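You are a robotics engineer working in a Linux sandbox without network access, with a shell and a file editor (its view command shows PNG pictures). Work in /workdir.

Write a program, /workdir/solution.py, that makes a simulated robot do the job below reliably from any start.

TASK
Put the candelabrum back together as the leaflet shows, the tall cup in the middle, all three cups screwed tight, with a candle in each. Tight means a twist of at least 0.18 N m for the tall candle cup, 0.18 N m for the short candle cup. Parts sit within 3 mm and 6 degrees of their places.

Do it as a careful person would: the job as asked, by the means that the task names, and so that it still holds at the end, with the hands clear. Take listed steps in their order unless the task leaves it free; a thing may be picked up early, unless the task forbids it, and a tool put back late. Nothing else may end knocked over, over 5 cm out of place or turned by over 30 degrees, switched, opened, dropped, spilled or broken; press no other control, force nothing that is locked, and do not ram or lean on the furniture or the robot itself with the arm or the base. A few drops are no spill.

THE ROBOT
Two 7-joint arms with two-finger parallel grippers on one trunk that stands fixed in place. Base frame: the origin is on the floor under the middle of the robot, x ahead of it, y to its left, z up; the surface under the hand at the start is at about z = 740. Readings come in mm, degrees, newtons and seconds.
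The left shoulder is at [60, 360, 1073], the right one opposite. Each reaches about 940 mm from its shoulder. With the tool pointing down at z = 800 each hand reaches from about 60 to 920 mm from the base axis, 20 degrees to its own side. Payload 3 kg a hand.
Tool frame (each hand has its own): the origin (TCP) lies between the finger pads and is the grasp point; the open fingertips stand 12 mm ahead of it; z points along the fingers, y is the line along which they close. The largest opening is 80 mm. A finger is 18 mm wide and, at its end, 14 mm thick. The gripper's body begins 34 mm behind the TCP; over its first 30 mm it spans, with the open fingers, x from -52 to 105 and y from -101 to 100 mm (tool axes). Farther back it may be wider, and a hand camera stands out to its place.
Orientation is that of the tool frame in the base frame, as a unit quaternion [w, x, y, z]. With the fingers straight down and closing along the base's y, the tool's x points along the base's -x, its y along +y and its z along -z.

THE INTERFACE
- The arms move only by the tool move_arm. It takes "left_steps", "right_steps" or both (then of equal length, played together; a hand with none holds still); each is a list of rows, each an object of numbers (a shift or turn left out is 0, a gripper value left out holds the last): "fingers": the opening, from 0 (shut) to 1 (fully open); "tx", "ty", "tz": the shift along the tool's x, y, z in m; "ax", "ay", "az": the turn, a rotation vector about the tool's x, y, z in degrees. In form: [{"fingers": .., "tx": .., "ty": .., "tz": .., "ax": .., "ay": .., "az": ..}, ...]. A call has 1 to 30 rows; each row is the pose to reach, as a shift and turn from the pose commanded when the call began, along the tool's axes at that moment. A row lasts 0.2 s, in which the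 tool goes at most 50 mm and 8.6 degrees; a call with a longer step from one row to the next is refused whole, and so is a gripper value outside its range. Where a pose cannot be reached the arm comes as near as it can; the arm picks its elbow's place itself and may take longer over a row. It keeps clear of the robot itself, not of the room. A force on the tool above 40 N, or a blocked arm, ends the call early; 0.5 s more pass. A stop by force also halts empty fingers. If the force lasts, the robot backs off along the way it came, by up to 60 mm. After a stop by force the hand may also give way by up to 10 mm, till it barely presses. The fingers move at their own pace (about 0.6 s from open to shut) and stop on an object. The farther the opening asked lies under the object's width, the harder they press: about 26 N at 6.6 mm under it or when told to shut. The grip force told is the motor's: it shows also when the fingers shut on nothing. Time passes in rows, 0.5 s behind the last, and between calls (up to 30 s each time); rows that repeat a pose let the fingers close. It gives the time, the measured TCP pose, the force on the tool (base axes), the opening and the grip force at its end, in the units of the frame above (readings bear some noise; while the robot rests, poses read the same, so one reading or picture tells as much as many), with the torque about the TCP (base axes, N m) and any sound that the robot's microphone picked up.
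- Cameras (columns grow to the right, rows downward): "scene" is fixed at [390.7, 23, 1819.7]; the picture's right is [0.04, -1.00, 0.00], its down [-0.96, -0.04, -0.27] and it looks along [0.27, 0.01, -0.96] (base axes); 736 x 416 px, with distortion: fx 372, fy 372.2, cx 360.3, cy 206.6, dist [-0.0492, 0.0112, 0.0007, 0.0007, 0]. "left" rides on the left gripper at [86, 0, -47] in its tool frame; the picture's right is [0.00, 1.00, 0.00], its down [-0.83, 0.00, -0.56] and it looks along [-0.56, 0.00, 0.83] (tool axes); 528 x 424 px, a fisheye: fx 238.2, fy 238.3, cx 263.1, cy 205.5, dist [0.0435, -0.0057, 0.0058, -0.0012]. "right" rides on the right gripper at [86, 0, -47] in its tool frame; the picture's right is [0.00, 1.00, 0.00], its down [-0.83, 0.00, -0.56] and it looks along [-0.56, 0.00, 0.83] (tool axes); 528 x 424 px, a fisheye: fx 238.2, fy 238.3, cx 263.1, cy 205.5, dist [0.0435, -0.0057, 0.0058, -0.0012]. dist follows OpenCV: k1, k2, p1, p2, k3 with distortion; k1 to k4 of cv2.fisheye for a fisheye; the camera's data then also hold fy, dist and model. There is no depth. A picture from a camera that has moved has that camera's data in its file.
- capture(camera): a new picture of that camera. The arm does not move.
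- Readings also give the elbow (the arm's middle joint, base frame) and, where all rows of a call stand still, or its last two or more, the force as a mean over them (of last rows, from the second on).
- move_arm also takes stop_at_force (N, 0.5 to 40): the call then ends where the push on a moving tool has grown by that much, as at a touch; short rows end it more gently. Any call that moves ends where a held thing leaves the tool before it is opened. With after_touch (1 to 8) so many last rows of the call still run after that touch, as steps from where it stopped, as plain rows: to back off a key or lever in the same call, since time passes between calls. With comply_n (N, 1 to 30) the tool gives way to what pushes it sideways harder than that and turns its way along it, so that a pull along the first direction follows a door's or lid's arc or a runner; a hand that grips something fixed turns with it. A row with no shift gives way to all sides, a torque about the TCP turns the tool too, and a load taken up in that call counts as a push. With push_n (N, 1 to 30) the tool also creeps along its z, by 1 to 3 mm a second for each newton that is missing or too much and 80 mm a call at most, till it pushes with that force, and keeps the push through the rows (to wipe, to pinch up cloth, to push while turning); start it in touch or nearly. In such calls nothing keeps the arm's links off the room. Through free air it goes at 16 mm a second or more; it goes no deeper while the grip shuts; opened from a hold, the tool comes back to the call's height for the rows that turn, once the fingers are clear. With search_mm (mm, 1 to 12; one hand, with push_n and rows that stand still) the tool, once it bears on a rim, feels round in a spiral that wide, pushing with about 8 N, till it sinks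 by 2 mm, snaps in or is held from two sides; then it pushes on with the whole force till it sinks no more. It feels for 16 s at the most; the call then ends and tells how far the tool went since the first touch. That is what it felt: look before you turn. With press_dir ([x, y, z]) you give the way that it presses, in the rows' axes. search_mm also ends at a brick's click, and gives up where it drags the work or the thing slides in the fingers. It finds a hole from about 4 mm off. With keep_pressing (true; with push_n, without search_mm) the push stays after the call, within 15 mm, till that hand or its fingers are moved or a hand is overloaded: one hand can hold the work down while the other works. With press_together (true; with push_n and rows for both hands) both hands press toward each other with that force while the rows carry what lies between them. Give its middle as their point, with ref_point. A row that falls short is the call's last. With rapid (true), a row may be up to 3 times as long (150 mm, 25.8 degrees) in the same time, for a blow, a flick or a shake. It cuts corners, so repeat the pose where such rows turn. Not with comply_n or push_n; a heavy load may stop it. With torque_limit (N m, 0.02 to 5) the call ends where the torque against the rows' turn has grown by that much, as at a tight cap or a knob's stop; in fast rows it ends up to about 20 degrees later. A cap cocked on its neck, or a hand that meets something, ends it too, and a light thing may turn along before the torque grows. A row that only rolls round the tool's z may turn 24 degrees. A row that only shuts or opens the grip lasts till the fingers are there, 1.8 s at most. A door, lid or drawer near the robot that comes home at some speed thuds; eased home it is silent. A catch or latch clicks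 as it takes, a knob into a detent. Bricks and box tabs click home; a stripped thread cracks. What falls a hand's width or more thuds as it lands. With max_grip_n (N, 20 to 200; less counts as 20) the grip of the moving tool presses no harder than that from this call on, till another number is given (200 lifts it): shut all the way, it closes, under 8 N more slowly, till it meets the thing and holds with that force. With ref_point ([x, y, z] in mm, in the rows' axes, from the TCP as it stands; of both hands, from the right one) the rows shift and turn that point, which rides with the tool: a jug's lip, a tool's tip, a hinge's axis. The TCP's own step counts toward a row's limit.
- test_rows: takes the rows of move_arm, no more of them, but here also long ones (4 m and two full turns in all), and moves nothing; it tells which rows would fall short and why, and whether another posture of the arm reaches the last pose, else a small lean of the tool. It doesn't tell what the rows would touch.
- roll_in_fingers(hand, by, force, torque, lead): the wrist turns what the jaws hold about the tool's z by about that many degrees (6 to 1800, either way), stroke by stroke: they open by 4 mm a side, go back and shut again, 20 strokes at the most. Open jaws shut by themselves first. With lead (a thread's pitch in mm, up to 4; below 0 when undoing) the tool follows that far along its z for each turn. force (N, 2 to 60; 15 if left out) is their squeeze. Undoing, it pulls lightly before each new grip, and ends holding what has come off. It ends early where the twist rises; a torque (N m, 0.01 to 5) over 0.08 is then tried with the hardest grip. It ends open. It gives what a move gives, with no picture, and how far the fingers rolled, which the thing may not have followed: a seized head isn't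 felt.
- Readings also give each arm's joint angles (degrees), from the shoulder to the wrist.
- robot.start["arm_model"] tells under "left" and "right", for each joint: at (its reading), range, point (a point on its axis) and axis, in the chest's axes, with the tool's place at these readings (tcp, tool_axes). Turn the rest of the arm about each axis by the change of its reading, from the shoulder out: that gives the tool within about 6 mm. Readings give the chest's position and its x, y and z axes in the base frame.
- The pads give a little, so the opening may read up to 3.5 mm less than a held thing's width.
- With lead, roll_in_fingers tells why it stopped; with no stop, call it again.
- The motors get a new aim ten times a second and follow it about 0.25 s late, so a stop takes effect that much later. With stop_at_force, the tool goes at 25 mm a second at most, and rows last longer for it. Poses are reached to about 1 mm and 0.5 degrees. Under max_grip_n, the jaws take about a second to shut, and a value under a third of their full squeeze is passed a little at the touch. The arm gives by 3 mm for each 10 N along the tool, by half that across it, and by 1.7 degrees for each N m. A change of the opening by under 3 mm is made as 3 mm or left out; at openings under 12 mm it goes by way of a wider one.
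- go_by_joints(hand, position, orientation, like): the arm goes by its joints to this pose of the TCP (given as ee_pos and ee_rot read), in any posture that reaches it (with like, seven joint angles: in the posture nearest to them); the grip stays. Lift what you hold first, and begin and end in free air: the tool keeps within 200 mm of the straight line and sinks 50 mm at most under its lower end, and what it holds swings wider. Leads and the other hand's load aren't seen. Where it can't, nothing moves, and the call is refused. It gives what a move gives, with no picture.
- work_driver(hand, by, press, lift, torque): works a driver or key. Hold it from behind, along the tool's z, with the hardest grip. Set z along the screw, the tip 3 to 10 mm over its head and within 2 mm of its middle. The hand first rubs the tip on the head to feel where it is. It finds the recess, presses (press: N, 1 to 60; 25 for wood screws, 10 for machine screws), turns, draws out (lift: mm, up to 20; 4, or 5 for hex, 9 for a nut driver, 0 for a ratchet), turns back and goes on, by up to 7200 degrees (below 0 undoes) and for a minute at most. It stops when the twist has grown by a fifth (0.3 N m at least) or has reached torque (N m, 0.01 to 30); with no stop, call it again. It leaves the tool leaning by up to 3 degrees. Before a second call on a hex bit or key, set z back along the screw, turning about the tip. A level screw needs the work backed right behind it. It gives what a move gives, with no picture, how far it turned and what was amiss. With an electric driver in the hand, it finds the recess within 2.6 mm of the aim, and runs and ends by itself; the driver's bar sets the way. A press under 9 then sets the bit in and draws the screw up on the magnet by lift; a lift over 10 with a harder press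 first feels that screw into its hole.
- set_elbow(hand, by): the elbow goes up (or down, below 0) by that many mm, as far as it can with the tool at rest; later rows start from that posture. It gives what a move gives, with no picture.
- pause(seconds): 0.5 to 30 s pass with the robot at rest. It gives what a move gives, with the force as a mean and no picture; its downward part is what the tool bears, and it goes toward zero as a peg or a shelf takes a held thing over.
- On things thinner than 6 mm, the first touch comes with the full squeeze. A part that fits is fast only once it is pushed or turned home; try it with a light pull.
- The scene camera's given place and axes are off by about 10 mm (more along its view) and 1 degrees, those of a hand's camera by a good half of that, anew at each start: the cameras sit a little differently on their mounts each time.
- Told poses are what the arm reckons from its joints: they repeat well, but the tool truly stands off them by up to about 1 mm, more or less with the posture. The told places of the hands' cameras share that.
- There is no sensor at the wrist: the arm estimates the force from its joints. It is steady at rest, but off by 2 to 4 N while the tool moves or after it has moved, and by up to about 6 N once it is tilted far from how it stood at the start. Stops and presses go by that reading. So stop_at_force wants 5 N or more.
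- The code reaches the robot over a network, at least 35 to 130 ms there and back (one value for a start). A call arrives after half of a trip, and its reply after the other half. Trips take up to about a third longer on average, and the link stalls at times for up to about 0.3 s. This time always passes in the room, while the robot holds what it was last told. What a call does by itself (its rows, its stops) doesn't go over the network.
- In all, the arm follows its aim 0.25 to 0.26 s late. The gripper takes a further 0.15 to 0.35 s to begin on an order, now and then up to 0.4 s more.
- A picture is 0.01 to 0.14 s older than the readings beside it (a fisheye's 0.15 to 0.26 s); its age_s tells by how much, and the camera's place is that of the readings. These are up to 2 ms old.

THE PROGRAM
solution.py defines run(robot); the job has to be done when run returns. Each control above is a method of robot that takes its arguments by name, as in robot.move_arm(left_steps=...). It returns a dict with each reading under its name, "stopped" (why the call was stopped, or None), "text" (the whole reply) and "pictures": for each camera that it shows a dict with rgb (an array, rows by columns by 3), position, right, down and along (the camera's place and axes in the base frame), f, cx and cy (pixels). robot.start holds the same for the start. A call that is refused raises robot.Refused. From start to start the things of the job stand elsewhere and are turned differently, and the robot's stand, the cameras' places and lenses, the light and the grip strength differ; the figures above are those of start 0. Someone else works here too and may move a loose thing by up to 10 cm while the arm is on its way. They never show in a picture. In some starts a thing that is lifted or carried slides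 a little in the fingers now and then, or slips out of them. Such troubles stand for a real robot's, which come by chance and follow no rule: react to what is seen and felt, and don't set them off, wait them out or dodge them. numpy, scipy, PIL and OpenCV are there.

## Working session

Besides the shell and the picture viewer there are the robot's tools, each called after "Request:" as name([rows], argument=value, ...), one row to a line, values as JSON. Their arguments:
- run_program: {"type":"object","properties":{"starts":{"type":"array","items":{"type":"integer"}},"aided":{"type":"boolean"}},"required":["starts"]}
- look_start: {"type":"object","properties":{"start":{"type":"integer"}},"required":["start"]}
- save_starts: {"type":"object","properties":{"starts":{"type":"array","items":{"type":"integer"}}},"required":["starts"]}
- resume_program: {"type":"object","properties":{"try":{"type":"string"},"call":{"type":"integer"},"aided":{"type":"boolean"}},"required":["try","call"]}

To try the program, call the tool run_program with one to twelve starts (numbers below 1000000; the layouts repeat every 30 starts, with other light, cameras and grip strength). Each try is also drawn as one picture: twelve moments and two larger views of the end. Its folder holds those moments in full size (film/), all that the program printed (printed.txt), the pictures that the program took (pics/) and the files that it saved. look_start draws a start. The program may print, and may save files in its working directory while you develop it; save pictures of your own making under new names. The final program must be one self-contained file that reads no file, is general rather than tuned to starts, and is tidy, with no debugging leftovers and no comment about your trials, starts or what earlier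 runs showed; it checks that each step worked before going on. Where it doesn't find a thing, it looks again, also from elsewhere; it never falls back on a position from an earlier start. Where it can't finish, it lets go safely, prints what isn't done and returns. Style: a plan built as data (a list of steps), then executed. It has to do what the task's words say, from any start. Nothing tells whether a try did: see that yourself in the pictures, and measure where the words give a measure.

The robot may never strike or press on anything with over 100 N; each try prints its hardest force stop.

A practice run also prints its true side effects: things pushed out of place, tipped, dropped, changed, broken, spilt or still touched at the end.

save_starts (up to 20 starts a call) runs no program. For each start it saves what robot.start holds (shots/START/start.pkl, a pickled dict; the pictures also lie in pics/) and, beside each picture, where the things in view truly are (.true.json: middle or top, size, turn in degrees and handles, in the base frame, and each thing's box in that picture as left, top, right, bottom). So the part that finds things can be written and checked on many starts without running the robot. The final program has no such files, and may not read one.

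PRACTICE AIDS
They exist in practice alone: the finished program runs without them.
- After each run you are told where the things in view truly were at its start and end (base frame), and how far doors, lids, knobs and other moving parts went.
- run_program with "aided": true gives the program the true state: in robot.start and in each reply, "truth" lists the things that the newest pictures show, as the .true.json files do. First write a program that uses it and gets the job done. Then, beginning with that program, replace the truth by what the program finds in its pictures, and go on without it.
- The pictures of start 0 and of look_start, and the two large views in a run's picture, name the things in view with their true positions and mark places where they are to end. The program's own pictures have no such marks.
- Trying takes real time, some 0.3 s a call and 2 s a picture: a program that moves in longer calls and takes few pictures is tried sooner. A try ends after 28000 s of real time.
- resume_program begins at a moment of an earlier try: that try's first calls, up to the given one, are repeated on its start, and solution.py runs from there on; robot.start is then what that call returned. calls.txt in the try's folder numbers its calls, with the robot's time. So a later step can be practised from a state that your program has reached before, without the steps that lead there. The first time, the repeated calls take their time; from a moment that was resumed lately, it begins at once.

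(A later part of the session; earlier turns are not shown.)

```bash
cd /workdir; cat src/a_head.py src/b_parts.py src/c_vision.py
```

```text
"""Puts the candelabrum together as its leaflet shows.

The hand cameras survey the table, calibrate themselves on what they see and find each part by
fitting its outline. A list of steps is then worked off; every grasp and path is tested against
a model of the arm and the room, and every step is checked by sight or touch.
Lengths are in mm, angles in degrees, forces in N.
"""
from contextlib import suppress
from dataclasses import dataclass, field, replace
from itertools import islice

import cv2
import numpy as np
from scipy import ndimage
from scipy.optimize import least_squares
from scipy.spatial import cKDTree
from scipy.spatial.transform import Rotation

TABLE = 740.0
UP = np.array([0.0, 0.0, 1.0])
HANDS = ("left", "right")


class Upset(Exception):
    """Something isn't as expected; the step is to be tried again."""


class NoWay(Upset):
    """The hand has no free way to where it should go."""


class Stuck(Upset):
    """There seems to be no way to go on, with the things as they are thought to lie."""


class Dropped(Upset):
    """A part has slipped out of the fingers."""

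    def __init__(self, part):
        super().__init__(f"the {part.kind.name} slipped out of the fingers")
        self.part = part


class Failed(Exception):
    """A step that can't be finished."""


# ---------------------------------------------------------------- geometry

def turn(vector):
    """The rotation matrix of a rotation vector in degrees."""
    return Rotation.from_rotvec(vector, degrees=True).as_matrix()


def turn_of(matrix):
    return Rotation.from_matrix(matrix).as_rotvec(degrees=True)


def matrix_of(quaternion):
    return Rotation.from_quat(np.roll(quaternion, -1)).as_matrix()


def heading(yaw):
    return np.array([np.cos(np.radians(yaw)), np.sin(np.radians(yaw)), 0.0])


def yaw_of(vector):
    return float(np.degrees(np.arctan2(vector[1], vector[0])))


def wrap(angle):
    return (angle + 180.0) % 360.0 - 180.0


def apart(a, b):
    """The distance of two points as seen from above."""
    return float(np.hypot(a[0] - b[0], a[1] - b[1]))


def ramp(value, low, high):
    return np.clip((value - low) / (high - low), 0.0, 1.0)


def disc(radius):
    return cv2.getStructuringElement(cv2.MORPH_ELLIPSE, (2 * radius + 1, 2 * radius + 1))


def opened(mask, radius):
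    return cv2.morphologyEx(mask.astype(np.uint8), cv2.MORPH_OPEN, disc(radius)) > 0


# ---------------------------------------------------------------- the parts

def ring(radius, centre, axis=UP, count=40):
    across = np.cross(axis, [0.0, 1.0, 0.0])
    across /= np.linalg.norm(across)
    angles = np.linspace(0, 2 * np.pi, count, endpoint=False)[:, None]
    return np.asarray(centre) + radius * (np.cos(angles) * across
                                          + np.sin(angles) * np.cross(axis, across))


def lathe(profile, x=0.0):
    """Convex slices of a turned shape with this (radius, height) profile."""
    rings = [ring(r, (x, 0.0, z)) for r, z in profile]
    return [np.vstack(pair) for pair in zip(rings, rings[1:])]


def tube(radius, path):
    """Convex slices of a bent tube along these (x, z) points."""
    points = np.array([(x, 0.0, z) for x, z in path])
    ways = np.gradient(points, axis=0)
    rings = [ring(radius, p, w / np.linalg.norm(w), 12) for p, w in zip(points, ways)]
    return [np.vstack(pair) for pair in zip(rings, rings[1:])]


@dataclass(eq=False)
class Kind:
    """A part's shape. Its frame has the origin in the middle of its foot and z along its axis."""
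    name: str
    stuff: str                  # what it looks like: brass, ruby, wax, marble or steel
    profile: tuple              # (radius, height) from the foot up
    hole: tuple = None          # (radius, height) of the opening that shows from above
    grip: float = 0.0           # how far over its foot the pads take it
    width: float = 0.0          # what the fingers then close on
    tilts: tuple = (0,)         # of its axis in the poses in which it can rest, the likeliest first
    extra: list = field(default_factory=list)

    def __post_init__(self):
        self.slices = lathe(self.profile) + self.extra
        self.points = np.vstack(self.slices)
        self.radius = max(r for r, _ in self.profile)
        self.height = self.profile[-1][1]
        self.tipping = np.degrees(np.arctan2(self.profile[0][0], 0.55 * self.height))


MIDDLE, ONE_SIDE, OTHER_SIDE = 0, 1, -1     # the posts: the rod and the cross arm's two studs
STUD_OUT = 85.0
BRANCH = ((14, 6.3), (22, 6.3), (28, 9.1), (35, 18), (42, 21), (49, 20.1), (56, 13.1), (62, 6.3),
          (67, 5.4), (74, 5.4))

BASE = Kind("marble base", "marble", ((70, 0), (70, 35)), grip=160.0, width=8.0)
ROD = Kind("rod", "steel", ((3.9, 35), (3.9, 107), (3.9, 179)))
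STUD = Kind("stud", "steel", ((3.6, 12), (3.6, 27)))
BELL = Kind("bell foot", "brass",
            ((27.7, 0), (27.7, 7.2), (20.7, 11.2), (10.9, 15.8), (11.5, 17.3), (11.5, 20)),
            hole=(4.1, 20), grip=8.5, width=54.6)
STEM = Kind("fluted stem", "brass",
            ((13.7, 0), (13.7, 3.9), (12.2, 6.5), (12.2, 33.5), (13.7, 36.1), (13.7, 40)),
            hole=(4.1, 40), grip=31.0, width=26.2, tilts=(0, 90))
BALL = Kind("ruby glass ball", "ruby", ((10.7, 0), (17.4, 9.3), (17.4, 18.7), (10.7, 28)),
            hole=(4.1, 28), grip=12.0, width=34.9, tilts=(0, 54, 90))
COLLAR = Kind("beaded collar", "brass", ((17.2, 0), (17.6, 8.1), (13.4, 10)),
              hole=(4.1, 9.2), grip=8.5, width=34.7)
ARM = Kind("cross arm", "brass", ((15, 0), (15, 12)), hole=(4.2, 12), grip=8.5, width=29.8,
           extra=[piece for side in (1, -1) for piece in
                  lathe(((13.1, 0), (13.1, 12)), side * STUD_OUT) + lathe(STUD.profile, side * STUD_OUT)
                  + tube(4.0, [(side * x, z) for x, z in BRANCH])])
SPOOL = Kind("spool neck", "brass",
             ((10.7, 0), (10.7, 2.6), (8.6, 5.5), (8.6, 12.5), (10.7, 15.4), (10.7, 18)),
             hole=(4.0, 18), grip=11.0, width=19.7, tilts=(0, 90))
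PAN = Kind("drip pan", "brass", ((23, 0), (24.3, 8.8)), hole=(4.2, 2.9), grip=8.5, width=47.2)
TALL_CUP = Kind("tall candle cup", "brass",
                ((12, 0), (12, 2.9), (8.8, 5.6), (8.8, 20.3), (13.9, 26.4), (13.9, 43.7), (15.5, 44),
                 (15.5, 45)), hole=(11.5, 45), grip=37.0, width=29.7, tilts=(84.5, 0))
SHORT_CUP = Kind("short candle cup", "brass",
                 ((11.8, 0), (11.8, 3.1), (8.6, 5.7), (8.6, 11.3), (13.7, 16.8), (13.7, 34.6),
                  (15.7, 34.9), (15.7, 36)), hole=(11.6, 36), grip=32.0, width=29.1, tilts=(0, 83))
CANDLE = Kind("candle", "wax", ((8.1, 0), (9.8, 3.7), (9.8, 58), (3.8, 66)),
              grip=49.0, width=19.4, tilts=(0, 90))

FINISHED = Kind("room for the finished candelabrum", "brass", ((110, 0), (110, 235)))

CUPS = (TALL_CUP, SHORT_CUP)
INVENTORY = {BASE: 1, BELL: 1, STEM: 1, BALL: 1, COLLAR: 1, ARM: 1, SPOOL: 1,
             PAN: 3, TALL_CUP: 1, SHORT_CUP: 2, CANDLE: 3}


@dataclass(eq=False)
class Part:
    kind: Kind
    pos: np.ndarray
    rot: np.ndarray = field(default_factory=lambda: np.eye(3))
    state: str = "loose"        # loose, lost, held or fitted
    moves: int = 0              # how often it has come to rest anew
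    tumbled: bool = False       # whether it may lie otherwise than it did

    def at(self, points):
        """Points of the part's own frame in the base frame."""
        return self.pos + np.asarray(points, float) @ self.rot.T

    @property
    def middle(self):
        return self.at((0, 0, self.kind.height / 2))

    @property
    def tilt(self):
        return np.degrees(np.arccos(self.rot[2, 2].clip(-1, 1)))

    @property
    def stands(self):
        return self.tilt < 25

    @property
    def as_usual(self):
        return abs(self.tilt - self.kind.tilts[0]) < 10

    @property
    def tilts(self):
        """The tilts in which it may be resting."""
        return self.kind.tilts if self.tumbled else [min(self.kind.tilts, key=lambda t: abs(t - self.tilt))]

    @property
    def span(self):
        """The heights of its lowest and highest points."""
        heights = self.at(self.kind.points)[:, 2]
        return heights.min(), heights.max()

    def riding(self, pos, rot):
        """A copy of a part that is placed in the tool frame, for the tool at this place."""
        return replace(self, pos=pos + rot @ self.pos, rot=rot @ self.rot)


def resting(kind, middle, yaw=0.0, tilt=0.0, floor=TABLE):
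    """A part that rests on a level floor, its top tilted toward yaw."""
    rot = turn(yaw * UP) @ turn((0, tilt, 0))
    pos = np.array([middle[0], middle[1], 0.0]) - rot[:, 2] * kind.height / 2
    pos[2] = floor - (kind.points @ rot[2]).min()
    return Part(kind, pos, rot)


def settled(part):
    """How the part comes to rest when it's let go on the table."""
    if part.tilt < 45:
        return resting(part.kind, part.pos, yaw_of(part.rot[:, 0]))
    return resting(part.kind, part.middle, yaw_of(part.rot[:, 2]), max(part.kind.tilts))


# ---------------------------------------------------------------- pictures

def finger_boxes(opening):
    """Both fingers as boxes (low corner, high corner) in the tool frame."""
    boxes = []
    for side in (1, -1):
        for half, inner, outer, back, front in ((9, 0, 14, -8, 12), (10, 4, 21, -20, -8),
                                                (11, 8, 27, -34, -20)):
            low, high = sorted((side * (opening / 2 + inner), side * (opening / 2 + outer)))
            boxes.append(((-half, low, back), (half, high, front)))
    return boxes


PALM_BOX = ((-24, -102, -92), (24, 102, -34))
MOUNT = np.array([86.0, 0.0, -47.0])        # where a camera is meant to sit in the tool frame


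class Eye:
    """A hand camera's own errors: of its place on the mount and of its colours."""

    def __init__(self):
        self.fix = np.zeros(6)      # shift and turn, in the camera's axes
        self.tint = None            # the table's colour as this camera shows it
        self.sightings = []         # (view, mark, height, pixel), to calibrate on


class View:
    """One picture of a hand camera."""

    def __init__(self, eye, picture, tool_pos, tool_rot, opening, load=None):
        self.eye, self.lens, self.load = eye, picture, load
        self.rgb = np.asarray(picture["rgb"], np.float32)
        self.told_pos = tool_pos + tool_rot @ MOUNT
        self.told_axes = np.array([picture[k] for k in ("right", "down", "along")], float).T
        self.tool_pos, self.tool_rot, self.opening = tool_pos, tool_rot, opening
        self.maps = {}

    def pose(self, fix=None):
        fix = self.eye.fix if fix is None else fix
        return self.told_pos + self.told_axes @ fix[:3], self.told_axes @ turn(fix[3:])

    def bend(self, angle):
        k, square = self.lens["dist"], angle * angle
        return angle * (1 + square * (k[0] + square * (k[1] + square * (k[2] + square * k[3]))))

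    def project(self, points, fix=None):
        origin, axes = self.pose(fix)
        local = (np.asarray(points) - origin) @ axes
        off = np.hypot(local[..., 0], local[..., 1]) + 1e-9
        scale = self.bend(np.minimum(np.arctan2(off, local[..., 2]), 1.5)) / off
        return np.stack([self.lens["cx"] + self.lens["f"] * scale * local[..., 0],
                         self.lens["cy"] + self.lens["fy"] * scale * local[..., 1]], -1)

    def rays(self, pixels):
        x = (pixels[..., 0] - self.lens["cx"]) / self.lens["f"]
        y = (pixels[..., 1] - self.lens["cy"]) / self.lens["fy"]
        off = np.hypot(x, y) + 1e-9
        angle = off
        for _ in range(5):
            angle = angle * off / self.bend(angle)
        local = np.stack([x / off * np.sin(angle), y / off * np.sin(angle), np.cos(angle)], -1)
        return local @ self.pose()[1].T

    def on_level(self, pixel, z):
        origin, ray = self.pose()[0], self.rays(np.asarray(pixel, float))
        return origin + ray * (z - origin[2]) / min(ray[2], -1e-3)

    def scale(self, point):
        """Pixels to the mm at this point."""
        return self.lens["f"] / np.linalg.norm(point - self.pose()[0])

    def usable(self):
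        """Where the picture shows the room, and not the gripper, its load or the lens's rim."""
        if "usable" not in self.maps:
            rows, columns = self.rgb.shape[:2]
            pixels = np.dstack(np.meshgrid(np.arange(0.5, columns, 2), np.arange(0.5, rows, 2)))
            rays = self.rays(pixels)
            free = rays @ self.pose()[1][:, 2] > np.cos(1.03)
            origin = (self.pose()[0] - self.tool_pos) @ self.tool_rot
            inverse = 1.0 / (rays @ self.tool_rot + 1e-9)
            for low, high in finger_boxes(self.opening) + [PALM_BOX]:
                a, b = (np.array(low) - origin) * inverse, (np.array(high) - origin) * inverse
                free &= np.minimum(a, b).max(-1).clip(0) > np.maximum(a, b).min(-1)
            free = cv2.erode(free.astype(np.uint8), disc(2), borderValue=0)
            free = cv2.resize(free, (columns, rows), interpolation=cv2.INTER_NEAREST)
            self.maps["usable"] = free & (1 - self.cover([self.load], 6)) if self.load else free
        return self.maps["usable"]

    def shows(self, points):
        return sample(self.usable(), self.project(points)) > 0

    def overlooks(self, point, within=310.0):
        """Whether the camera looks down on this point steeply enough to judge what is there."""
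        origin = self.pose()[0]
        return apart(origin, point) < min(within, 1.7 * (origin[2] - point[2]))

    def table_pixels(self):
        grid = np.mgrid[380:860:10, -300:520:10, TABLE:TABLE + 1].reshape(3, -1).T
        return self.project(grid[self.shows(grid)])

    def table_tint(self):
        logs = np.log(sample(self.rgb, self.table_pixels()) + 4)
        return np.median(logs - logs.mean(1, keepdims=True), 0)

    def tones(self):
        """Yellowness, greenness and brightness as log ratios; the table's hue is zero."""
        if "tones" not in self.maps:
            red, green, blue = cv2.split(np.log(cv2.GaussianBlur(self.rgb, (0, 0), 0.7) + 4)
                                         - self.eye.tint.astype(np.float32))
            self.maps["tones"] = red - blue, green - (red + blue) / 2, (red + green + blue) / 3
        return self.maps["tones"]

    def warmth(self):
        """Yellowness with the part taken out that comes from shade; the table's is zero."""
        if "warmth" not in self.maps:
            yellow, _, bright = self.tones()
            warm = yellow + 0.14 * bright
            self.maps["warmth"] = warm - np.median(sample(warm, self.table_pixels()))
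        return self.maps["warmth"]

    def likeness(self, stuff):
        """A map that drops by about 1 where a thing of this stuff ends."""
        if stuff not in self.maps:
            yellow, green, bright = self.tones()
            if stuff == "brass":
                glare = ramp(self.rgb[..., 0], 215, 245)
                like = np.maximum(ramp(yellow, 0.35, 0.8) * ramp(green + 0.15 * yellow, -0.12, 0.02), glare)
            elif stuff == "ruby":
                like = ramp(-green, 0.08, 0.3)
            elif stuff == "wax":
                like = ramp(self.warmth(), 0.02, 0.2) - ramp(self.warmth(), 0.33, 0.48) + bright / 2
            elif stuff == "marble":
                like = green.clip(-0.05, 0.2) / 0.1 + yellow.clip(-0.1, 0.2) / 0.3
            else:
                like = -bright / 0.5 - yellow
            self.maps[stuff] = like.astype(np.float32)
        return self.maps[stuff]

    def colours(self):
        """Linear colours with the hue stressed, in which edges are pinned down."""
        if "colours" not in self.maps:
            red, green, blue = cv2.split(cv2.GaussianBlur(self.rgb, (0, 0), 0.6)
                                         * np.exp(-self.eye.tint).astype(np.float32))
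            self.maps["colours"] = cv2.merge([red - blue, 1.5 * (green - (red + blue) / 2),
                                              (red + green + blue) / 6])
        return self.maps["colours"]

    def specks(self, stuff):
        """A mask of the pixels that look like this stuff."""
        if (stuff, "specks") not in self.maps:
            yellow, green, _ = self.tones()
            if stuff == "wax":
                mask = opened(np.abs(self.warmth() - 0.25) < 0.14, 1)
            elif stuff == "marble":
                mask = opened((cv2.GaussianBlur(green, (0, 0), 2.0) > 0.045) & (yellow < 0.3), 2)
                mask = cv2.morphologyEx(mask.astype(np.uint8), cv2.MORPH_CLOSE, disc(7)) > 0
            else:
                mask = self.likeness(stuff) > 0.5
            self.maps[stuff, "specks"] = mask
        return self.maps[stuff, "specks"]

    def patches(self, stuff):
        """A mask of what may be a part of this stuff. Wax is told from paper by being narrow."""
        if (stuff, "patches") not in self.maps:
            mask = self.specks(stuff)
            if stuff == "wax":
                width = min(32, int(16 * self.scale(self.on_level((self.lens["cx"], 120), TABLE + 50))) + 3)
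                mask = opened(mask & ~opened(ndimage.binary_fill_holes(mask), width), 2)
            self.maps[stuff, "patches"] = ndimage.binary_fill_holes(mask).astype(np.uint8)
        return self.maps[stuff, "patches"] * self.usable()

    def votes(self, stuff, hidden):
        """A map with 1 where this stuff shows, -1 where something else does and 0 where it can't be told."""
        return np.where(self.specks(stuff), 1, -1) * self.usable() * (hidden == 0)

    def cover(self, parts, grow=0):
        """A mask of where these parts show."""
        mask = np.zeros(self.rgb.shape[:2], np.uint8)
        for part in parts:
            draw(mask, [self.project(part.at(piece)) for piece in part.kind.slices])
        return cv2.dilate(mask, disc(grow)) if grow else mask


def sample(image, pixels):
    """The image at these pixels; zero outside it."""
    flat = np.ascontiguousarray(pixels, np.float32).reshape(-1, 2)
    if not len(flat):
        return np.zeros(pixels.shape[:-1] + image.shape[2:], image.dtype)
    padded = np.resize(flat, (-(-len(flat) // 256), 256, 2))
    values = cv2.remap(image, padded, None, cv2.INTER_LINEAR).reshape(-1, *image.shape[2:])
    return values[:len(flat)].reshape(pixels.shape[:-1] + image.shape[2:])


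def draw(mask, pieces):
    for pixels in pieces:
        cv2.fillConvexPoly(mask, cv2.convexHull(np.round(pixels * 16).astype(np.int32)), 1, shift=4)


# ---------------------------------------------------------------- fitting outlines

def outline(view, part):
    """Points on the part that bound it in this view, with their outward normals in the picture."""
    points = part.at(part.kind.points)
    pixels = view.project(points)
    corner = pixels.min(0) - 3
    size = pixels.max(0) + 3 - corner
    zoom = float(np.clip(400 / size.max(), 2, 8))
    mask = np.zeros(np.ceil(size[::-1] * zoom).astype(int), np.uint8)
    cuts = np.cumsum([len(piece) for piece in part.kind.slices])[:-1]
    draw(mask, np.split((pixels - corner) * zoom, cuts))
    line = max(cv2.findContours(mask, cv2.RETR_EXTERNAL, cv2.CHAIN_APPROX_NONE)[0], key=len)
    line = ndimage.gaussian_filter1d(line[:, 0] / zoom + corner, 0.5 * zoom, axis=0, mode="wrap")
    way = np.roll(line, -int(zoom), 0) - np.roll(line, int(zoom), 0)
    every = max(int(1.5 * zoom), len(line) // 160)
    line, way = line[::every], way[::every]
    normals = way[:, ::-1] * (-1, 1) / (np.linalg.norm(way, axis=1, keepdims=True) + 1e-9)
    origin = view.pose()[0]
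    nearest = np.linalg.norm(line[:, None] - pixels[None, ::2], axis=2).argmin(1) * 2
    depth = np.linalg.norm(points[nearest] - origin, axis=1, keepdims=True)
    return origin + view.rays(line) * depth, normals


def hole_outline(view, part):
    radius, height = part.kind.hole
    points = part.at(ring(radius, (0, 0, height)))
    pixels = view.project(points)
    way = np.roll(pixels, -1, 0) - np.roll(pixels, 1, 0)
    normals = way[:, ::-1] * (-1, 1) / (np.linalg.norm(way, axis=1, keepdims=True) + 1e-9)
    return points, normals * np.sign(((pixels - pixels.mean(0)) * normals).sum())


def find_edges(view, stuff, pixels, normals, reach):
    """How far out along each normal the stuff's edge lies, and how clear it is (0 to 1)."""
    steps = np.arange(-reach - 1.5, reach + 1.6, 0.5)
    spots = pixels[:, None] + normals[:, None] * steps[:, None]
    colours = sample(view.colours(), spots)
    sharp = np.linalg.norm(colours[:, 4:-2] - colours[:, 2:-4], axis=2)
    if stuff == "steel":
        clear = ramp(np.linalg.norm(colours[:, 6:] - colours[:, :-6], axis=2), 2, 12)
    else:
        like = sample(view.likeness(stuff), spots)
        clear = ramp(like[:, :-6] - like[:, 6:], 0.1, 0.7)
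    steps = steps[3:-3]
    merit = clear * sharp
    best = (merit * np.exp(-0.7 * (steps / reach) ** 2)).argmax(1)
    near = np.abs(steps - steps[best, None]) < 1.1
    weights = near * merit ** 2 + 1e-9
    return (weights * steps).sum(1) / weights.sum(1), clear[np.arange(len(best)), best]


def measure(view, part, reach, hidden=None):
    """Outline points, normals, edge offsets and clearness for what this view shows of the part."""
    lines = [(part.kind.stuff, *outline(view, part))]
    if part.kind.hole and (part.state != "fitted" or part.kind in CUPS):
        toward = view.pose()[0] - part.middle
        facing = part.rot[:, 2] @ toward / np.linalg.norm(toward)
        if facing * part.kind.hole[0] * view.scale(part.middle) > 3.0:
            lines.append(("hole", *hole_outline(view, part)))
    found = []
    for stuff, points, normals in lines:
        pixels = view.project(points)
        keep = sample(view.usable(), pixels) > 0
        if hidden is not None and stuff != "hole":
            keep &= sample(hidden, pixels + normals) == 0
        found.append((points[keep], normals[keep],
                      *find_edges(view, stuff, pixels[keep], normals[keep], reach)))
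    return [np.concatenate(column) for column in zip(*found)]


def shifts(*ways, doubt=30.0):
    """Freedoms of a fit: (shift and turn for one unit, how many units it may be off)."""
    return [(np.r_[way, 0, 0, 0], doubt) for way in ways]


def turns(*axes, doubt=30.0):
    return [(np.r_[0, 0, 0, axis], doubt) for axis in axes]


def on_table(part):
    """The freedoms of a part that rests on the table."""
    round_from_above = part.stands and not part.kind.extra
    return shifts((1, 0, 0), (0, 1, 0)) + ([] if round_from_above else turns(UP))


def fit(part, views, freedoms=None, reaches=(8, 4, 2), hidden=None):
    """Moves a copy of the part till its outline lies on the pictures' edges.

    Returns the copy and the share of its visible outline that the pictures bear out.
    """
    freedoms = freedoms or on_table(part)
    ways = np.array([way for way, _ in freedoms], float)
    stiffness = np.diag([doubt ** -2.0 for _, doubt in freedoms])
    hidden = hidden or {}
    moved = np.zeros(len(ways))
    for reach in reaches:
        slopes, offsets, weights = [], [], []
        for view in views:
            points, normals, offset, clear = measure(view, part, reach, hidden.get(view))
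            flows = ways[:, None, :3] + np.cross(np.radians(ways[:, None, 3:]), points - part.middle)
            change = (view.project(points + 0.1 * flows) - view.project(points)) / 0.1
            slopes.append((change * normals).sum(2).T)
            offsets.append(offset)
            weights.append(clear)
        slopes, offsets, weights = map(np.concatenate, (slopes, offsets, weights))
        if len(offsets) < 12:
            return part, 0.0
        step = np.zeros(len(ways))
        for spread in reach * np.array([1.0, 0.6, 0.4, 0.3, 0.3]):
            trust = weights / (1 + ((offsets - slopes @ step) / spread) ** 2) ** 2
            step = np.linalg.solve(slopes.T @ (trust[:, None] * slopes) + stiffness,
                                   slopes.T @ (trust * offsets) - stiffness @ moved)
        moved += step
        shift, spin = step @ ways[:, :3], turn(step @ ways[:, 3:])
        part = replace(part, pos=part.middle + shift + spin @ (part.pos - part.middle),
                       rot=spin @ part.rot)
    return part, float(np.mean(weights * np.exp(-((offsets - slopes @ step) / 1.2) ** 2)))


def blobs(view, stuff, known=()):
    """Patches of this stuff that no known part explains.

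    Each is (middle pixel, area in pixels, the two pixels at the ends of its long axis).
    """
    mask = view.patches(stuff) & (1 - view.cover(known, 2))
    count, labels, stats, middles = cv2.connectedComponentsWithStats(mask)
    found = []
    for index in range(1, count):
        if stats[index, cv2.CC_STAT_AREA] >= 40:
            pixels = np.argwhere(labels == index)[:, ::-1] - middles[index]
            spread, axes = np.linalg.eigh(pixels.T @ pixels / len(pixels))
            half = axes[:, 1] * np.sqrt(spread[1])
            found.append((middles[index], len(pixels), (middles[index] - half, middles[index] + half)))
    return found


def seeing(views, part):
    """The views that show the part well."""
    points = part.at(part.kind.points[::7])
    return [view for view in views if view.shows(points).mean() > 0.8 and view.overlooks(part.middle, np.inf)]


def candidates(lost, views, known):
    """Poses in which these lost parts of one kind may rest in the views, as (support, part)."""
    kind, tilts = lost[0].kind, {tilt for part in lost for tilt in part.tilts}
    guesses = [(1.0, replace(part)) for part in lost if not part.tumbled]
    for view in views:
        for middle, area, ends in blobs(view, kind.stuff, known):
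            for tilt in tilts:
                z = resting(kind, (0, 0), 0, tilt).middle[2]
                place = view.on_level(middle, z)
                if not (280 < place[0] < 1050 and -480 < place[1] < 750):
                    continue
                yaw = yaw_of(view.on_level(ends[1], z) - view.on_level(ends[0], z))
                for way in ((yaw, yaw + 180) if 0 < tilt < 180 else (yaw if kind.extra else 0,)):
                    part = resting(kind, place, way, tilt)
                    misfit = abs(np.log(area / (view.cover([part]).sum() + 1.0)))
                    if misfit < 0.75:
                        guesses.append((misfit, part))
    tried, found = [], []
    hidden = {view: view.cover(known, 1) for view in views}
    for _, part in sorted(guesses, key=lambda guess: guess[0]):
        if any(apart(part.middle, other.middle) < 0.4 * kind.radius + 4
               and part.rot[:, 2] @ other.rot[:, 2] > 0.9 for other in tried):
            continue
        tried.append(part)
        good = seeing(views, part)
        if len(good) >= min(2, len(views)):
            part, support = fit(part, good, reaches=(12, 6, 3, 2) if kind is BASE else (6, 3, 2),
                                hidden=hidden)
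            found.append((support, part))
            tried.append(part)
    return found


# ---------------------------------------------------------------- calibrating

def calibrate(eye, free_heights=False):
    """Finds the camera's true place on the hand from marks that it saw from several poses."""
    sightings = eye.sightings
    marks = {mark: index for index, mark in enumerate({s[1]: 0 for s in sightings})}
    which = np.array([marks[s[1]] for s in sightings])
    heights = np.array([s[2] for s in sightings])
    pixels = np.array([s[3] for s in sightings])
    groups = {view: np.array([s[0] is view for s in sightings]) for view, *_ in sightings}
    places = np.array([view.on_level(pixel, z) for view, _, z, pixel in sightings])
    doubts = np.array([np.hypot(0.3, 0.3 * s[0].scale(p)) for s, p in zip(sightings, places)])
    first = np.array([places[which == index].mean(0) for index in range(len(marks))])
    first[:, 2] = 0.0

    def errors(values):
        fix, spots = values[:6], values[6:].reshape(-1, 3)
        points = spots[which] + heights[:, None] * UP
        seen = np.empty_like(pixels)
        for view, group in groups.items():
            seen[group] = view.project(points[group], fix)
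        return np.r_[((seen - pixels) / doubts[:, None]).ravel(), fix / (8, 8, 8, 1, 1, 1),
                     spots[:, 2] / (6.0 if free_heights else 0.2)]

    eye.fix = least_squares(errors, np.r_[eye.fix, first.ravel()], loss="cauchy", f_scale=2.0,
                            max_nfev=25).x[:6]
    for view in groups:
        view.maps.clear()


def calibrate_roughly(eye, views):
    """A first calibration on the middles of small brass patches."""
    marks = []
    for view in views:
        for middle, area, _ in blobs(view, "brass"):
            place = view.on_level(middle, TABLE + 12)
            size = np.sqrt(area) / view.scale(place)
            whole = view.shows(place + ring(0.8 * size, (0, 0, 0), count=12)).all()
            if whole and 14 < size < 60:
                mark = next((m for m in marks if apart(m[0][0], place) < 22), None)
                if mark is None:
                    marks.append([(place, view, middle)])
                else:
                    mark.append((place, view, middle))
    eye.sightings = [(view, index, TABLE + 12, pixel) for index, mark in enumerate(marks)
                     if len(mark) >= 3 for _, view, pixel in mark]
    if len(eye.sightings) >= 9:
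        calibrate(eye, free_heights=True)
    eye.sightings = []


def note_sighting(view, part, hidden):
    """Keeps the pixel at which this view shows the part, for calibrating."""
    seen, support = fit(part, [view], reaches=(4, 2, 2), hidden={view: hidden})
    if support > 0.6:
        view.eye.sightings.append((view, (part, part.moves), seen.middle[2], view.project(seen.middle)))
```

```bash
cd /workdir; cat src/d_room.py src/e_arm.py src/f_hand.py
```

```text
# ---------------------------------------------------------------- the room

class Room:
    """What stands on and around the table besides the parts, as maps of the distance to it."""
    CELL, CORNER, SIZE = 2.5, np.array([200.0, -600.0]), (400, 580)
    LOW_HEIGHT = 22.0           # of racks and trays
    WALL_GAP = 16.0             # between the table and the wall on its left
    LEAN = 0.42                 # how far a propped-up leaflet recedes for each mm of height

    def __init__(self, views, parts):
        x, y = np.indices(self.SIZE) * self.CELL + self.CORNER[:, None, None]
        cells = np.dstack([x, y, np.full(self.SIZE, TABLE)])
        seen, bare, bright = np.zeros((3, *self.SIZE))
        for view in views:
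            pixels = view.project(cells)
            yellow, green, warm = (sample(cv2.GaussianBlur(tone, (0, 0), 1.0), pixels)
                                   for tone in (*view.tones()[:2], view.warmth()))
            rays = cells - view.pose()[0]
            steep = ramp(-rays[..., 2] / np.linalg.norm(rays, axis=2), 0.35, 0.7)
            weight = steep * sample(view.usable() & (1 - view.cover(parts, 3)), pixels)
            seen += weight
            bare += weight * ((warm < 0.1) & (np.abs(green) < 0.06))
            bright += weight * (yellow > 0.5)
        to_part = np.min([np.hypot(x - cx, y - cy) - radius for part in parts
                          for cx, cy, radius, _ in columns(part)], 0)
        labels, _ = ndimage.label(opened((bare > 0.3 * seen) | ((seen < 0.5) & (to_part < 30)), 2))
        table = labels == np.bincount(labels[labels > 0]).argmax()
        coloured = cv2.dilate(opened(~table & (bright > 0.6 * seen), 3).astype(np.uint8), disc(4)) > 0
        labels, _ = ndimage.label(opened(~table & ~coloured, 5) & (x > 370))
        large = np.bincount(labels.ravel()) * self.CELL ** 2 > 120 ** 2
        tall = ndimage.binary_fill_holes(large[labels] & (labels > 0))
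        self.wall = float(np.median(np.where(table, y, 0).max(1)[(x[:, 0] > 420) & (x[:, 0] < 800)]))
        self.masks = opened(~table & ~tall, 5) & (x > 370), tall & (y < self.wall - 25), ~table
        self.low, self.leaning, self.edge = (
            ndimage.distance_transform_edt(~mask).astype(np.float32) * self.CELL for mask in self.masks)

    def lookup(self, distances, points):
        index = np.round((points[..., :2] - self.CORNER) / self.CELL).astype(int)
        return distances[index[..., 0].clip(0, self.SIZE[0] - 1), index[..., 1].clip(0, self.SIZE[1] - 1)]

    def distance(self, points):
        height = points[..., 2] - TABLE
        low = np.hypot(self.lookup(self.low, points), (height - self.LOW_HEIGHT).clip(0))
        drawn_back = points - self.LEAN * height[..., None] * np.array([1.0, 0.0, 0.0])
        return np.minimum(np.minimum(low, 0.9 * self.lookup(self.leaning, drawn_back)),
                          self.wall + self.WALL_GAP - points[..., 1])


def columns(part):
    """Upright cylinders (x, y, radius, top) that enclose the part."""
    kind = part.kind
    if not part.stands and not kind.extra:
        heights = np.linspace(0.3 * kind.radius, kind.height - 0.3 * kind.radius, 6)
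        spine = part.at(heights[:, None] * UP)
        return np.c_[spine[:, :2], np.full(6, kind.radius + 1), spine[:, 2] + kind.radius]
    found = []
    for piece in kind.slices:
        points = part.at(piece)
        middle = points[:, :2].mean(0)
        found.append([*middle, np.linalg.norm(points[:, :2] - middle, axis=1).max(), points[:, 2].max()])
    return np.array(found)


# ---------------------------------------------------------------- the arms
# A pose is (x, y, z, yaw, pitch): the fingers close along a level line, and lean toward yaw by
# pitch. Yaw isn't wrapped, so it also tells which way the wrist is wound.

def tool_axes(poses):
    yaw, pitch = np.radians(poses[..., 3:4]), np.radians(poses[..., 4:5])
    ahead = np.concatenate([np.cos(yaw), np.sin(yaw), 0 * yaw], -1)
    return np.stack([-np.cos(pitch) * ahead - np.sin(pitch) * UP, np.cross(UP, ahead),
                     np.sin(pitch) * ahead - np.cos(pitch) * UP], -1)


def raised(pose, by):
    return pose + np.array([0.0, 0.0, by, 0.0, 0.0])


def between(waypoints, step=14.0, spin=7.0):
    """Poses along the straight legs through these waypoints, without the first."""
    legs = []
    for a, b in zip(waypoints, waypoints[1:]):
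        count = max(np.linalg.norm(b[:3] - a[:3]) / step, np.linalg.norm(b[3:] - a[3:]) / spin, 1)
        legs.append(np.linspace(a, b, int(np.ceil(count)) + 1)[1:])
    return np.vstack(legs)


def finger_balls(opening):
    """Balls (x, y, z, radius with a margin) that cover the fingers, in the tool frame."""
    return np.array([(x, side * (opening / 2 + out), z, 5.5) for side in (1, -1) for x in (-6, 0, 6)
                     for out, z in ((3, 9), (11, 9), (11, 0), (17, -10), (23, -22), (23, -30))])


PALM_BALLS = np.array(
    [(x, y, -45, 17) for x in (-13, 0, 13) for y in np.linspace(-90, 90, 13)]
    + [(0, y, z, 31) for y in np.linspace(-78, 78, 7) for z in (-68, -95)]
    + [(-43, y, z, 14) for y in (-8, 8) for z in (-49, -61, -73)]
    + [(45, 0, -77, 14), (60, 0, -70, 14)]
    + [ball for y in (-7, 7) for ball in ((88, y, -52, 15), (97, y, -66, 17))]
    + [(0, y, -128, 40) for y in (-62, 62)] + [(0, 0, z, 58) for z in (-130, -170, -210, -250)], float)


class Arm:
    """The kinematics of one arm."""

    def __init__(self, name, start):
        model, chest = start["arm_model"][name], np.array(start["chest axes"], float)
        self.inward = -1.0 if name == "left" else 1.0
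        self.first = np.array(model["at"], float)
        self.points = np.array(start["chest position"]) + np.array(model["point"]) @ chest
        self.axes = np.array(model["axis"]) @ chest
        self.axes /= np.linalg.norm(self.axes, axis=1, keepdims=True)
        self.tcp = np.array(start[name + "_ee_pos"], float)
        self.rot = matrix_of(start[name + "_ee_rot"])
        self.shoulder = self.points[0]
        self.limits = np.array(model["range"], float) + (6, -6)
        self.limits[3] = 41, 172
        self.limits[4] = -110, 110
        self.limits[6] += 7, -7

    def chain(self, angles):
        """Points on the joints' axes, these axes, the TCP and the tool's axes, for many postures."""
        rot, shift = np.eye(3), np.zeros((len(angles), 3))
        points, axes = [], []
        for point, axis, angle in zip(self.points, self.axes, np.radians(angles - self.first).T):
            points.append(rot @ point + shift)
            cross = np.cross(np.eye(3), axis)
            rot = rot @ (np.eye(3) + np.sin(angle)[:, None, None] * cross
                         + (1 - np.cos(angle))[:, None, None] * (cross @ cross))
            axes.append(rot @ axis)
            shift = points[-1] - rot @ point
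        return np.stack(points, 1), np.stack(axes, 1), rot @ self.tcp + shift, rot @ self.rot

    def improve(self, angles, poses, locked=()):
        """The least change of the joints toward these poses, and what they missed them by."""
        points, axes, tcp, rot = self.chain(angles)
        miss = np.c_[poses[:, :3] - tcp, 150 * np.cross(rot, tool_axes(poses), axis=1).sum(2)]
        slopes = np.concatenate([np.cross(axes, tcp[:, None] - points), 300 * axes], 2)
        slopes[:, list(locked)] = 0.0
        step = np.linalg.solve(slopes @ slopes.transpose(0, 2, 1) + 30 * np.eye(7),
                               slopes @ miss[..., None])[..., 0]
        step /= np.maximum(1, np.abs(step).max(1, keepdims=True) / 0.35)
        return angles + np.degrees(step), np.linalg.norm(miss, axis=1)

    def solve(self, poses):
        """The usual postures for these poses, and which of them the arm reaches with room to spare.

        In them the elbow is up, and the upper arm never points outward.
        """
        flange = poses[:, :3] - 207 * tool_axes(poses)[..., 2] - self.shoulder
        bearing = np.degrees(np.arctan2(flange[:, 1], flange[:, 0]))
        angles = np.tile([0.0, 10.0, 0.0, 115.0, 0.0, 55.0, 0.0], (len(poses), 1))
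        angles[:, 0] = (bearing * self.inward).clip(3) * self.inward * np.sign(self.axes[0, 2])
        angles[:, 6] = (poses[:, 3] - bearing) * np.sign(self.axes[6, 2])
        for _ in range(16):
            angles, miss = self.improve(angles, poses, locked=[0])
            angles[:, 3] = angles[:, 3].clip(33, 178)
        within = (angles > self.limits[:, 0]) & (angles < self.limits[:, 1])
        wrist_steady = (np.abs(angles[:, 4]) < 70) | (angles[:, 5] > 20)
        return angles, within.all(1) & wrist_steady & (miss < 1.5)

    def follow(self, angles, pose):
        """The posture that the robot itself takes for a pose close by; it drifts from the usual one."""
        for _ in range(2):
            angles = self.improve(angles[None], pose[None])[0][0]
        return angles

    def has_drifted(self, angles, usual):
        """Whether the elbow is far from its usual place, or sticks out to the side more than usual."""
        now, meant = self.chain(np.array([angles, usual]))[0][:, 3] - self.shoulder
        return np.linalg.norm(now - meant) > 45 or -self.inward * now[1] > max(48, 12 - self.inward * meant[1])

    def link_balls(self, angles):
        """Balls that cover the wrist, the forearm and the elbow in these postures."""
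        points, axes, tcp, rot = self.chain(angles)
        wrist, elbow = points[:, 5], points[:, 3]
        back = axes[:, 4] * np.sign(((elbow - wrist) * axes[:, 4]).sum(1, keepdims=True))
        side = axes[:, 5] * self.inward * np.sign(self.axes[5, 1])
        middles = [(wrist + tcp - 207 * rot[..., 2]) / 2] + [
            wrist + along * back + out * side
            for along, out in ((0, 0), (0, 72), (65, 80), (130, 72), (195, 40), (260, 0), (340, 0))]
        middles += [elbow + 58 * axes[:, 3], elbow - 58 * axes[:, 3]]
        radii = np.tile([68.0, 72, 76, 72, 70, 75, 80, 85, 62, 62], (len(angles), 1))
        return np.dstack([np.stack(middles, 1), radii])

    def within_reach(self, pose):
        """The pose, shifted level if the arm would have to stretch or fold up for it."""
        flange = pose[:3] - 207 * tool_axes(pose)[:, 2] - self.shoulder
        out = np.hypot(*flange[:2])
        wanted = np.clip(out, 340 if flange[2] < 170 else 290, 84 + np.sqrt(700 ** 2 - flange[2] ** 2))
        return pose + np.r_[flange[:2] / out * (wanted - out), 0, 0, 0]


def distance_to(cylinders, points):
    """How far each point is from the nearest of these upright cylinders."""
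    nearest = np.full(points.shape[:-1], 500.0)
    for x, y, radius, top in cylinders:
        aside = np.hypot(points[..., 0] - x, points[..., 1] - y) - radius
        nearest = np.minimum(nearest, np.hypot(aside.clip(0), (points[..., 2] - top).clip(0)))
    return nearest


SPARE = 16.0                    # how much wider than a part the fingers open for it


class Hand:
    """One arm with its gripper and camera."""

    def __init__(self, robot, reading, name):
        self.robot, self.reading, self.name = robot, reading, name
        self.arm, self.eye = Arm(name, robot.start), Eye()
        self.held = None            # the part in the fingers
        self.hold = None            # a copy of that part, placed in the tool frame

    @property
    def pos(self):
        return np.array(self.reading[self.name + "_ee_pos"], float)

    @property
    def rot(self):
        return matrix_of(self.reading[self.name + "_ee_rot"])

    @property
    def angles(self):
        return np.array(self.reading[self.name + "_joint angles"], float)

    @property
    def opening(self):
        return float(self.reading[self.name + "_gripper_width"])

    @property
    def pose(self):
        rot = self.rot
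        yaw = yaw_of(np.cross(rot[:, 1], UP))
        wound = yaw_of(self.pos - self.arm.shoulder) + self.angles[6] * np.sign(self.arm.axes[6, 2])
        pitch = np.degrees(np.arctan2(rot[:, 2] @ heading(yaw), -rot[2, 2]))
        return np.r_[self.pos, wound + wrap(yaw - wound), pitch]

    def call(self, control, **arguments):
        """Runs one of the robot's controls; tells why it stopped, if it did."""
        try:
            self.reading.update(getattr(self.robot, control)(**arguments))
        except self.robot.Refused as refusal:
            raise Upset(f"the robot refused: {refusal}") from refusal
        if self.held and self.opening < 0.4 * self.held.kind.width:
            raise Dropped(self.let_slip())
        return self.reading["stopped"]

    def rows(self, rows, **options):
        return self.call("move_arm", **{self.name + "_steps": rows}, **options)

    def move(self, *waypoints, pace=36.0, opening=None, **options):
        """Goes along straight legs, so many mm to a row; tells why it stopped, if it did."""
        poses = between([self.pose, *np.repeat(waypoints, 2, axis=0)], pace, 7.5)
        fingers = {} if opening is None else {"fingers": min(1.0, opening / 80)}
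        for batch in np.array_split(poses, -(-len(poses) // 26)):
            steps = np.c_[(batch[:, :3] - self.pos) @ self.rot / 1000, turn_of(self.rot.T @ tool_axes(batch))]
            stop = self.rows([dict(zip(("tx", "ty", "tz", "ax", "ay", "az"), step), **fingers)
                              for step in steps.tolist()], **options)
            if stop:
                return stop
        return None

    def go(self, *waypoints, **options):
        """A move through free air."""
        stop = self.move(*waypoints, **options)
        if stop:
            raise Upset(f"the {self.name} hand was stopped on its way: {stop}")

    def lower(self, pose, force, pace=4.0):
        """Goes slowly toward the pose till it touches something; tells how far it fell short."""
        self.move(pose, pace=pace, stop_at_force=force)
        return self.pos[2] - pose[2]

    def take_posture(self, angles):
        """Swings the elbow round while the tool stays where it is."""
        stop = self.call("go_by_joints", hand=self.name, position=self.pos.tolist(),
                         orientation=list(self.reading[self.name + "_ee_rot"]), like=angles.tolist())
        if stop:
            raise Upset(f"the {self.name} arm was stopped: {stop}")

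    def grip(self, opening, **options):
        self.rows([{"fingers": float(min(1.0, opening / 80))}], **options)

    def roll(self, by):
        """Turns the tool clockwise about its axis; tells the twist against that, in N m."""
        self.rows([{"az": by}])
        return self.reading[self.name + "_ft_torque"][2]

    def look(self):
        picture = self.robot.capture(camera=self.name)["pictures"][self.name]
        return View(self.eye, picture, self.pos, self.rot, self.opening, self.held and self.carried())

    def carried(self):
        """The held part where it is now."""
        return self.hold.riding(self.pos, self.rot)

    def let_slip(self):
        """Notes that the held part is gone from the fingers; returns it."""
        part, self.held, self.hold = self.held, None, None
        below = resting(part.kind, self.pos)
        part.pos, part.rot, part.state, part.tumbled = below.pos, below.rot, "lost", True
        return part

    def release(self):
        """Opens the fingers; returns the part that they held."""
        part, carried, opening = self.held, self.carried(), opening_for(self.hold)
        self.held = self.hold = None
        part.pos, part.rot, part.state = carried.pos, carried.rot, "loose"
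        part.moves += 1
        self.grip(opening)
        return part


def by_ends(hold):
    return abs(hold.rot[1, 2]) > 0.7


def width_of(hold):
    return hold.kind.height if by_ends(hold) else hold.kind.width


def opening_for(hold):
    return min(80.0, width_of(hold) + SPARE)


def hold_of(part, pose):
    """The part in the tool frame once the fingers have shut on it at this pose, and centred it."""
    axes = tool_axes(pose)
    hold = replace(part, pos=(part.pos - pose[:3]) @ axes, rot=axes.T @ part.rot, state="held")
    hold.pos[1] -= hold.middle[1]
    return hold
```

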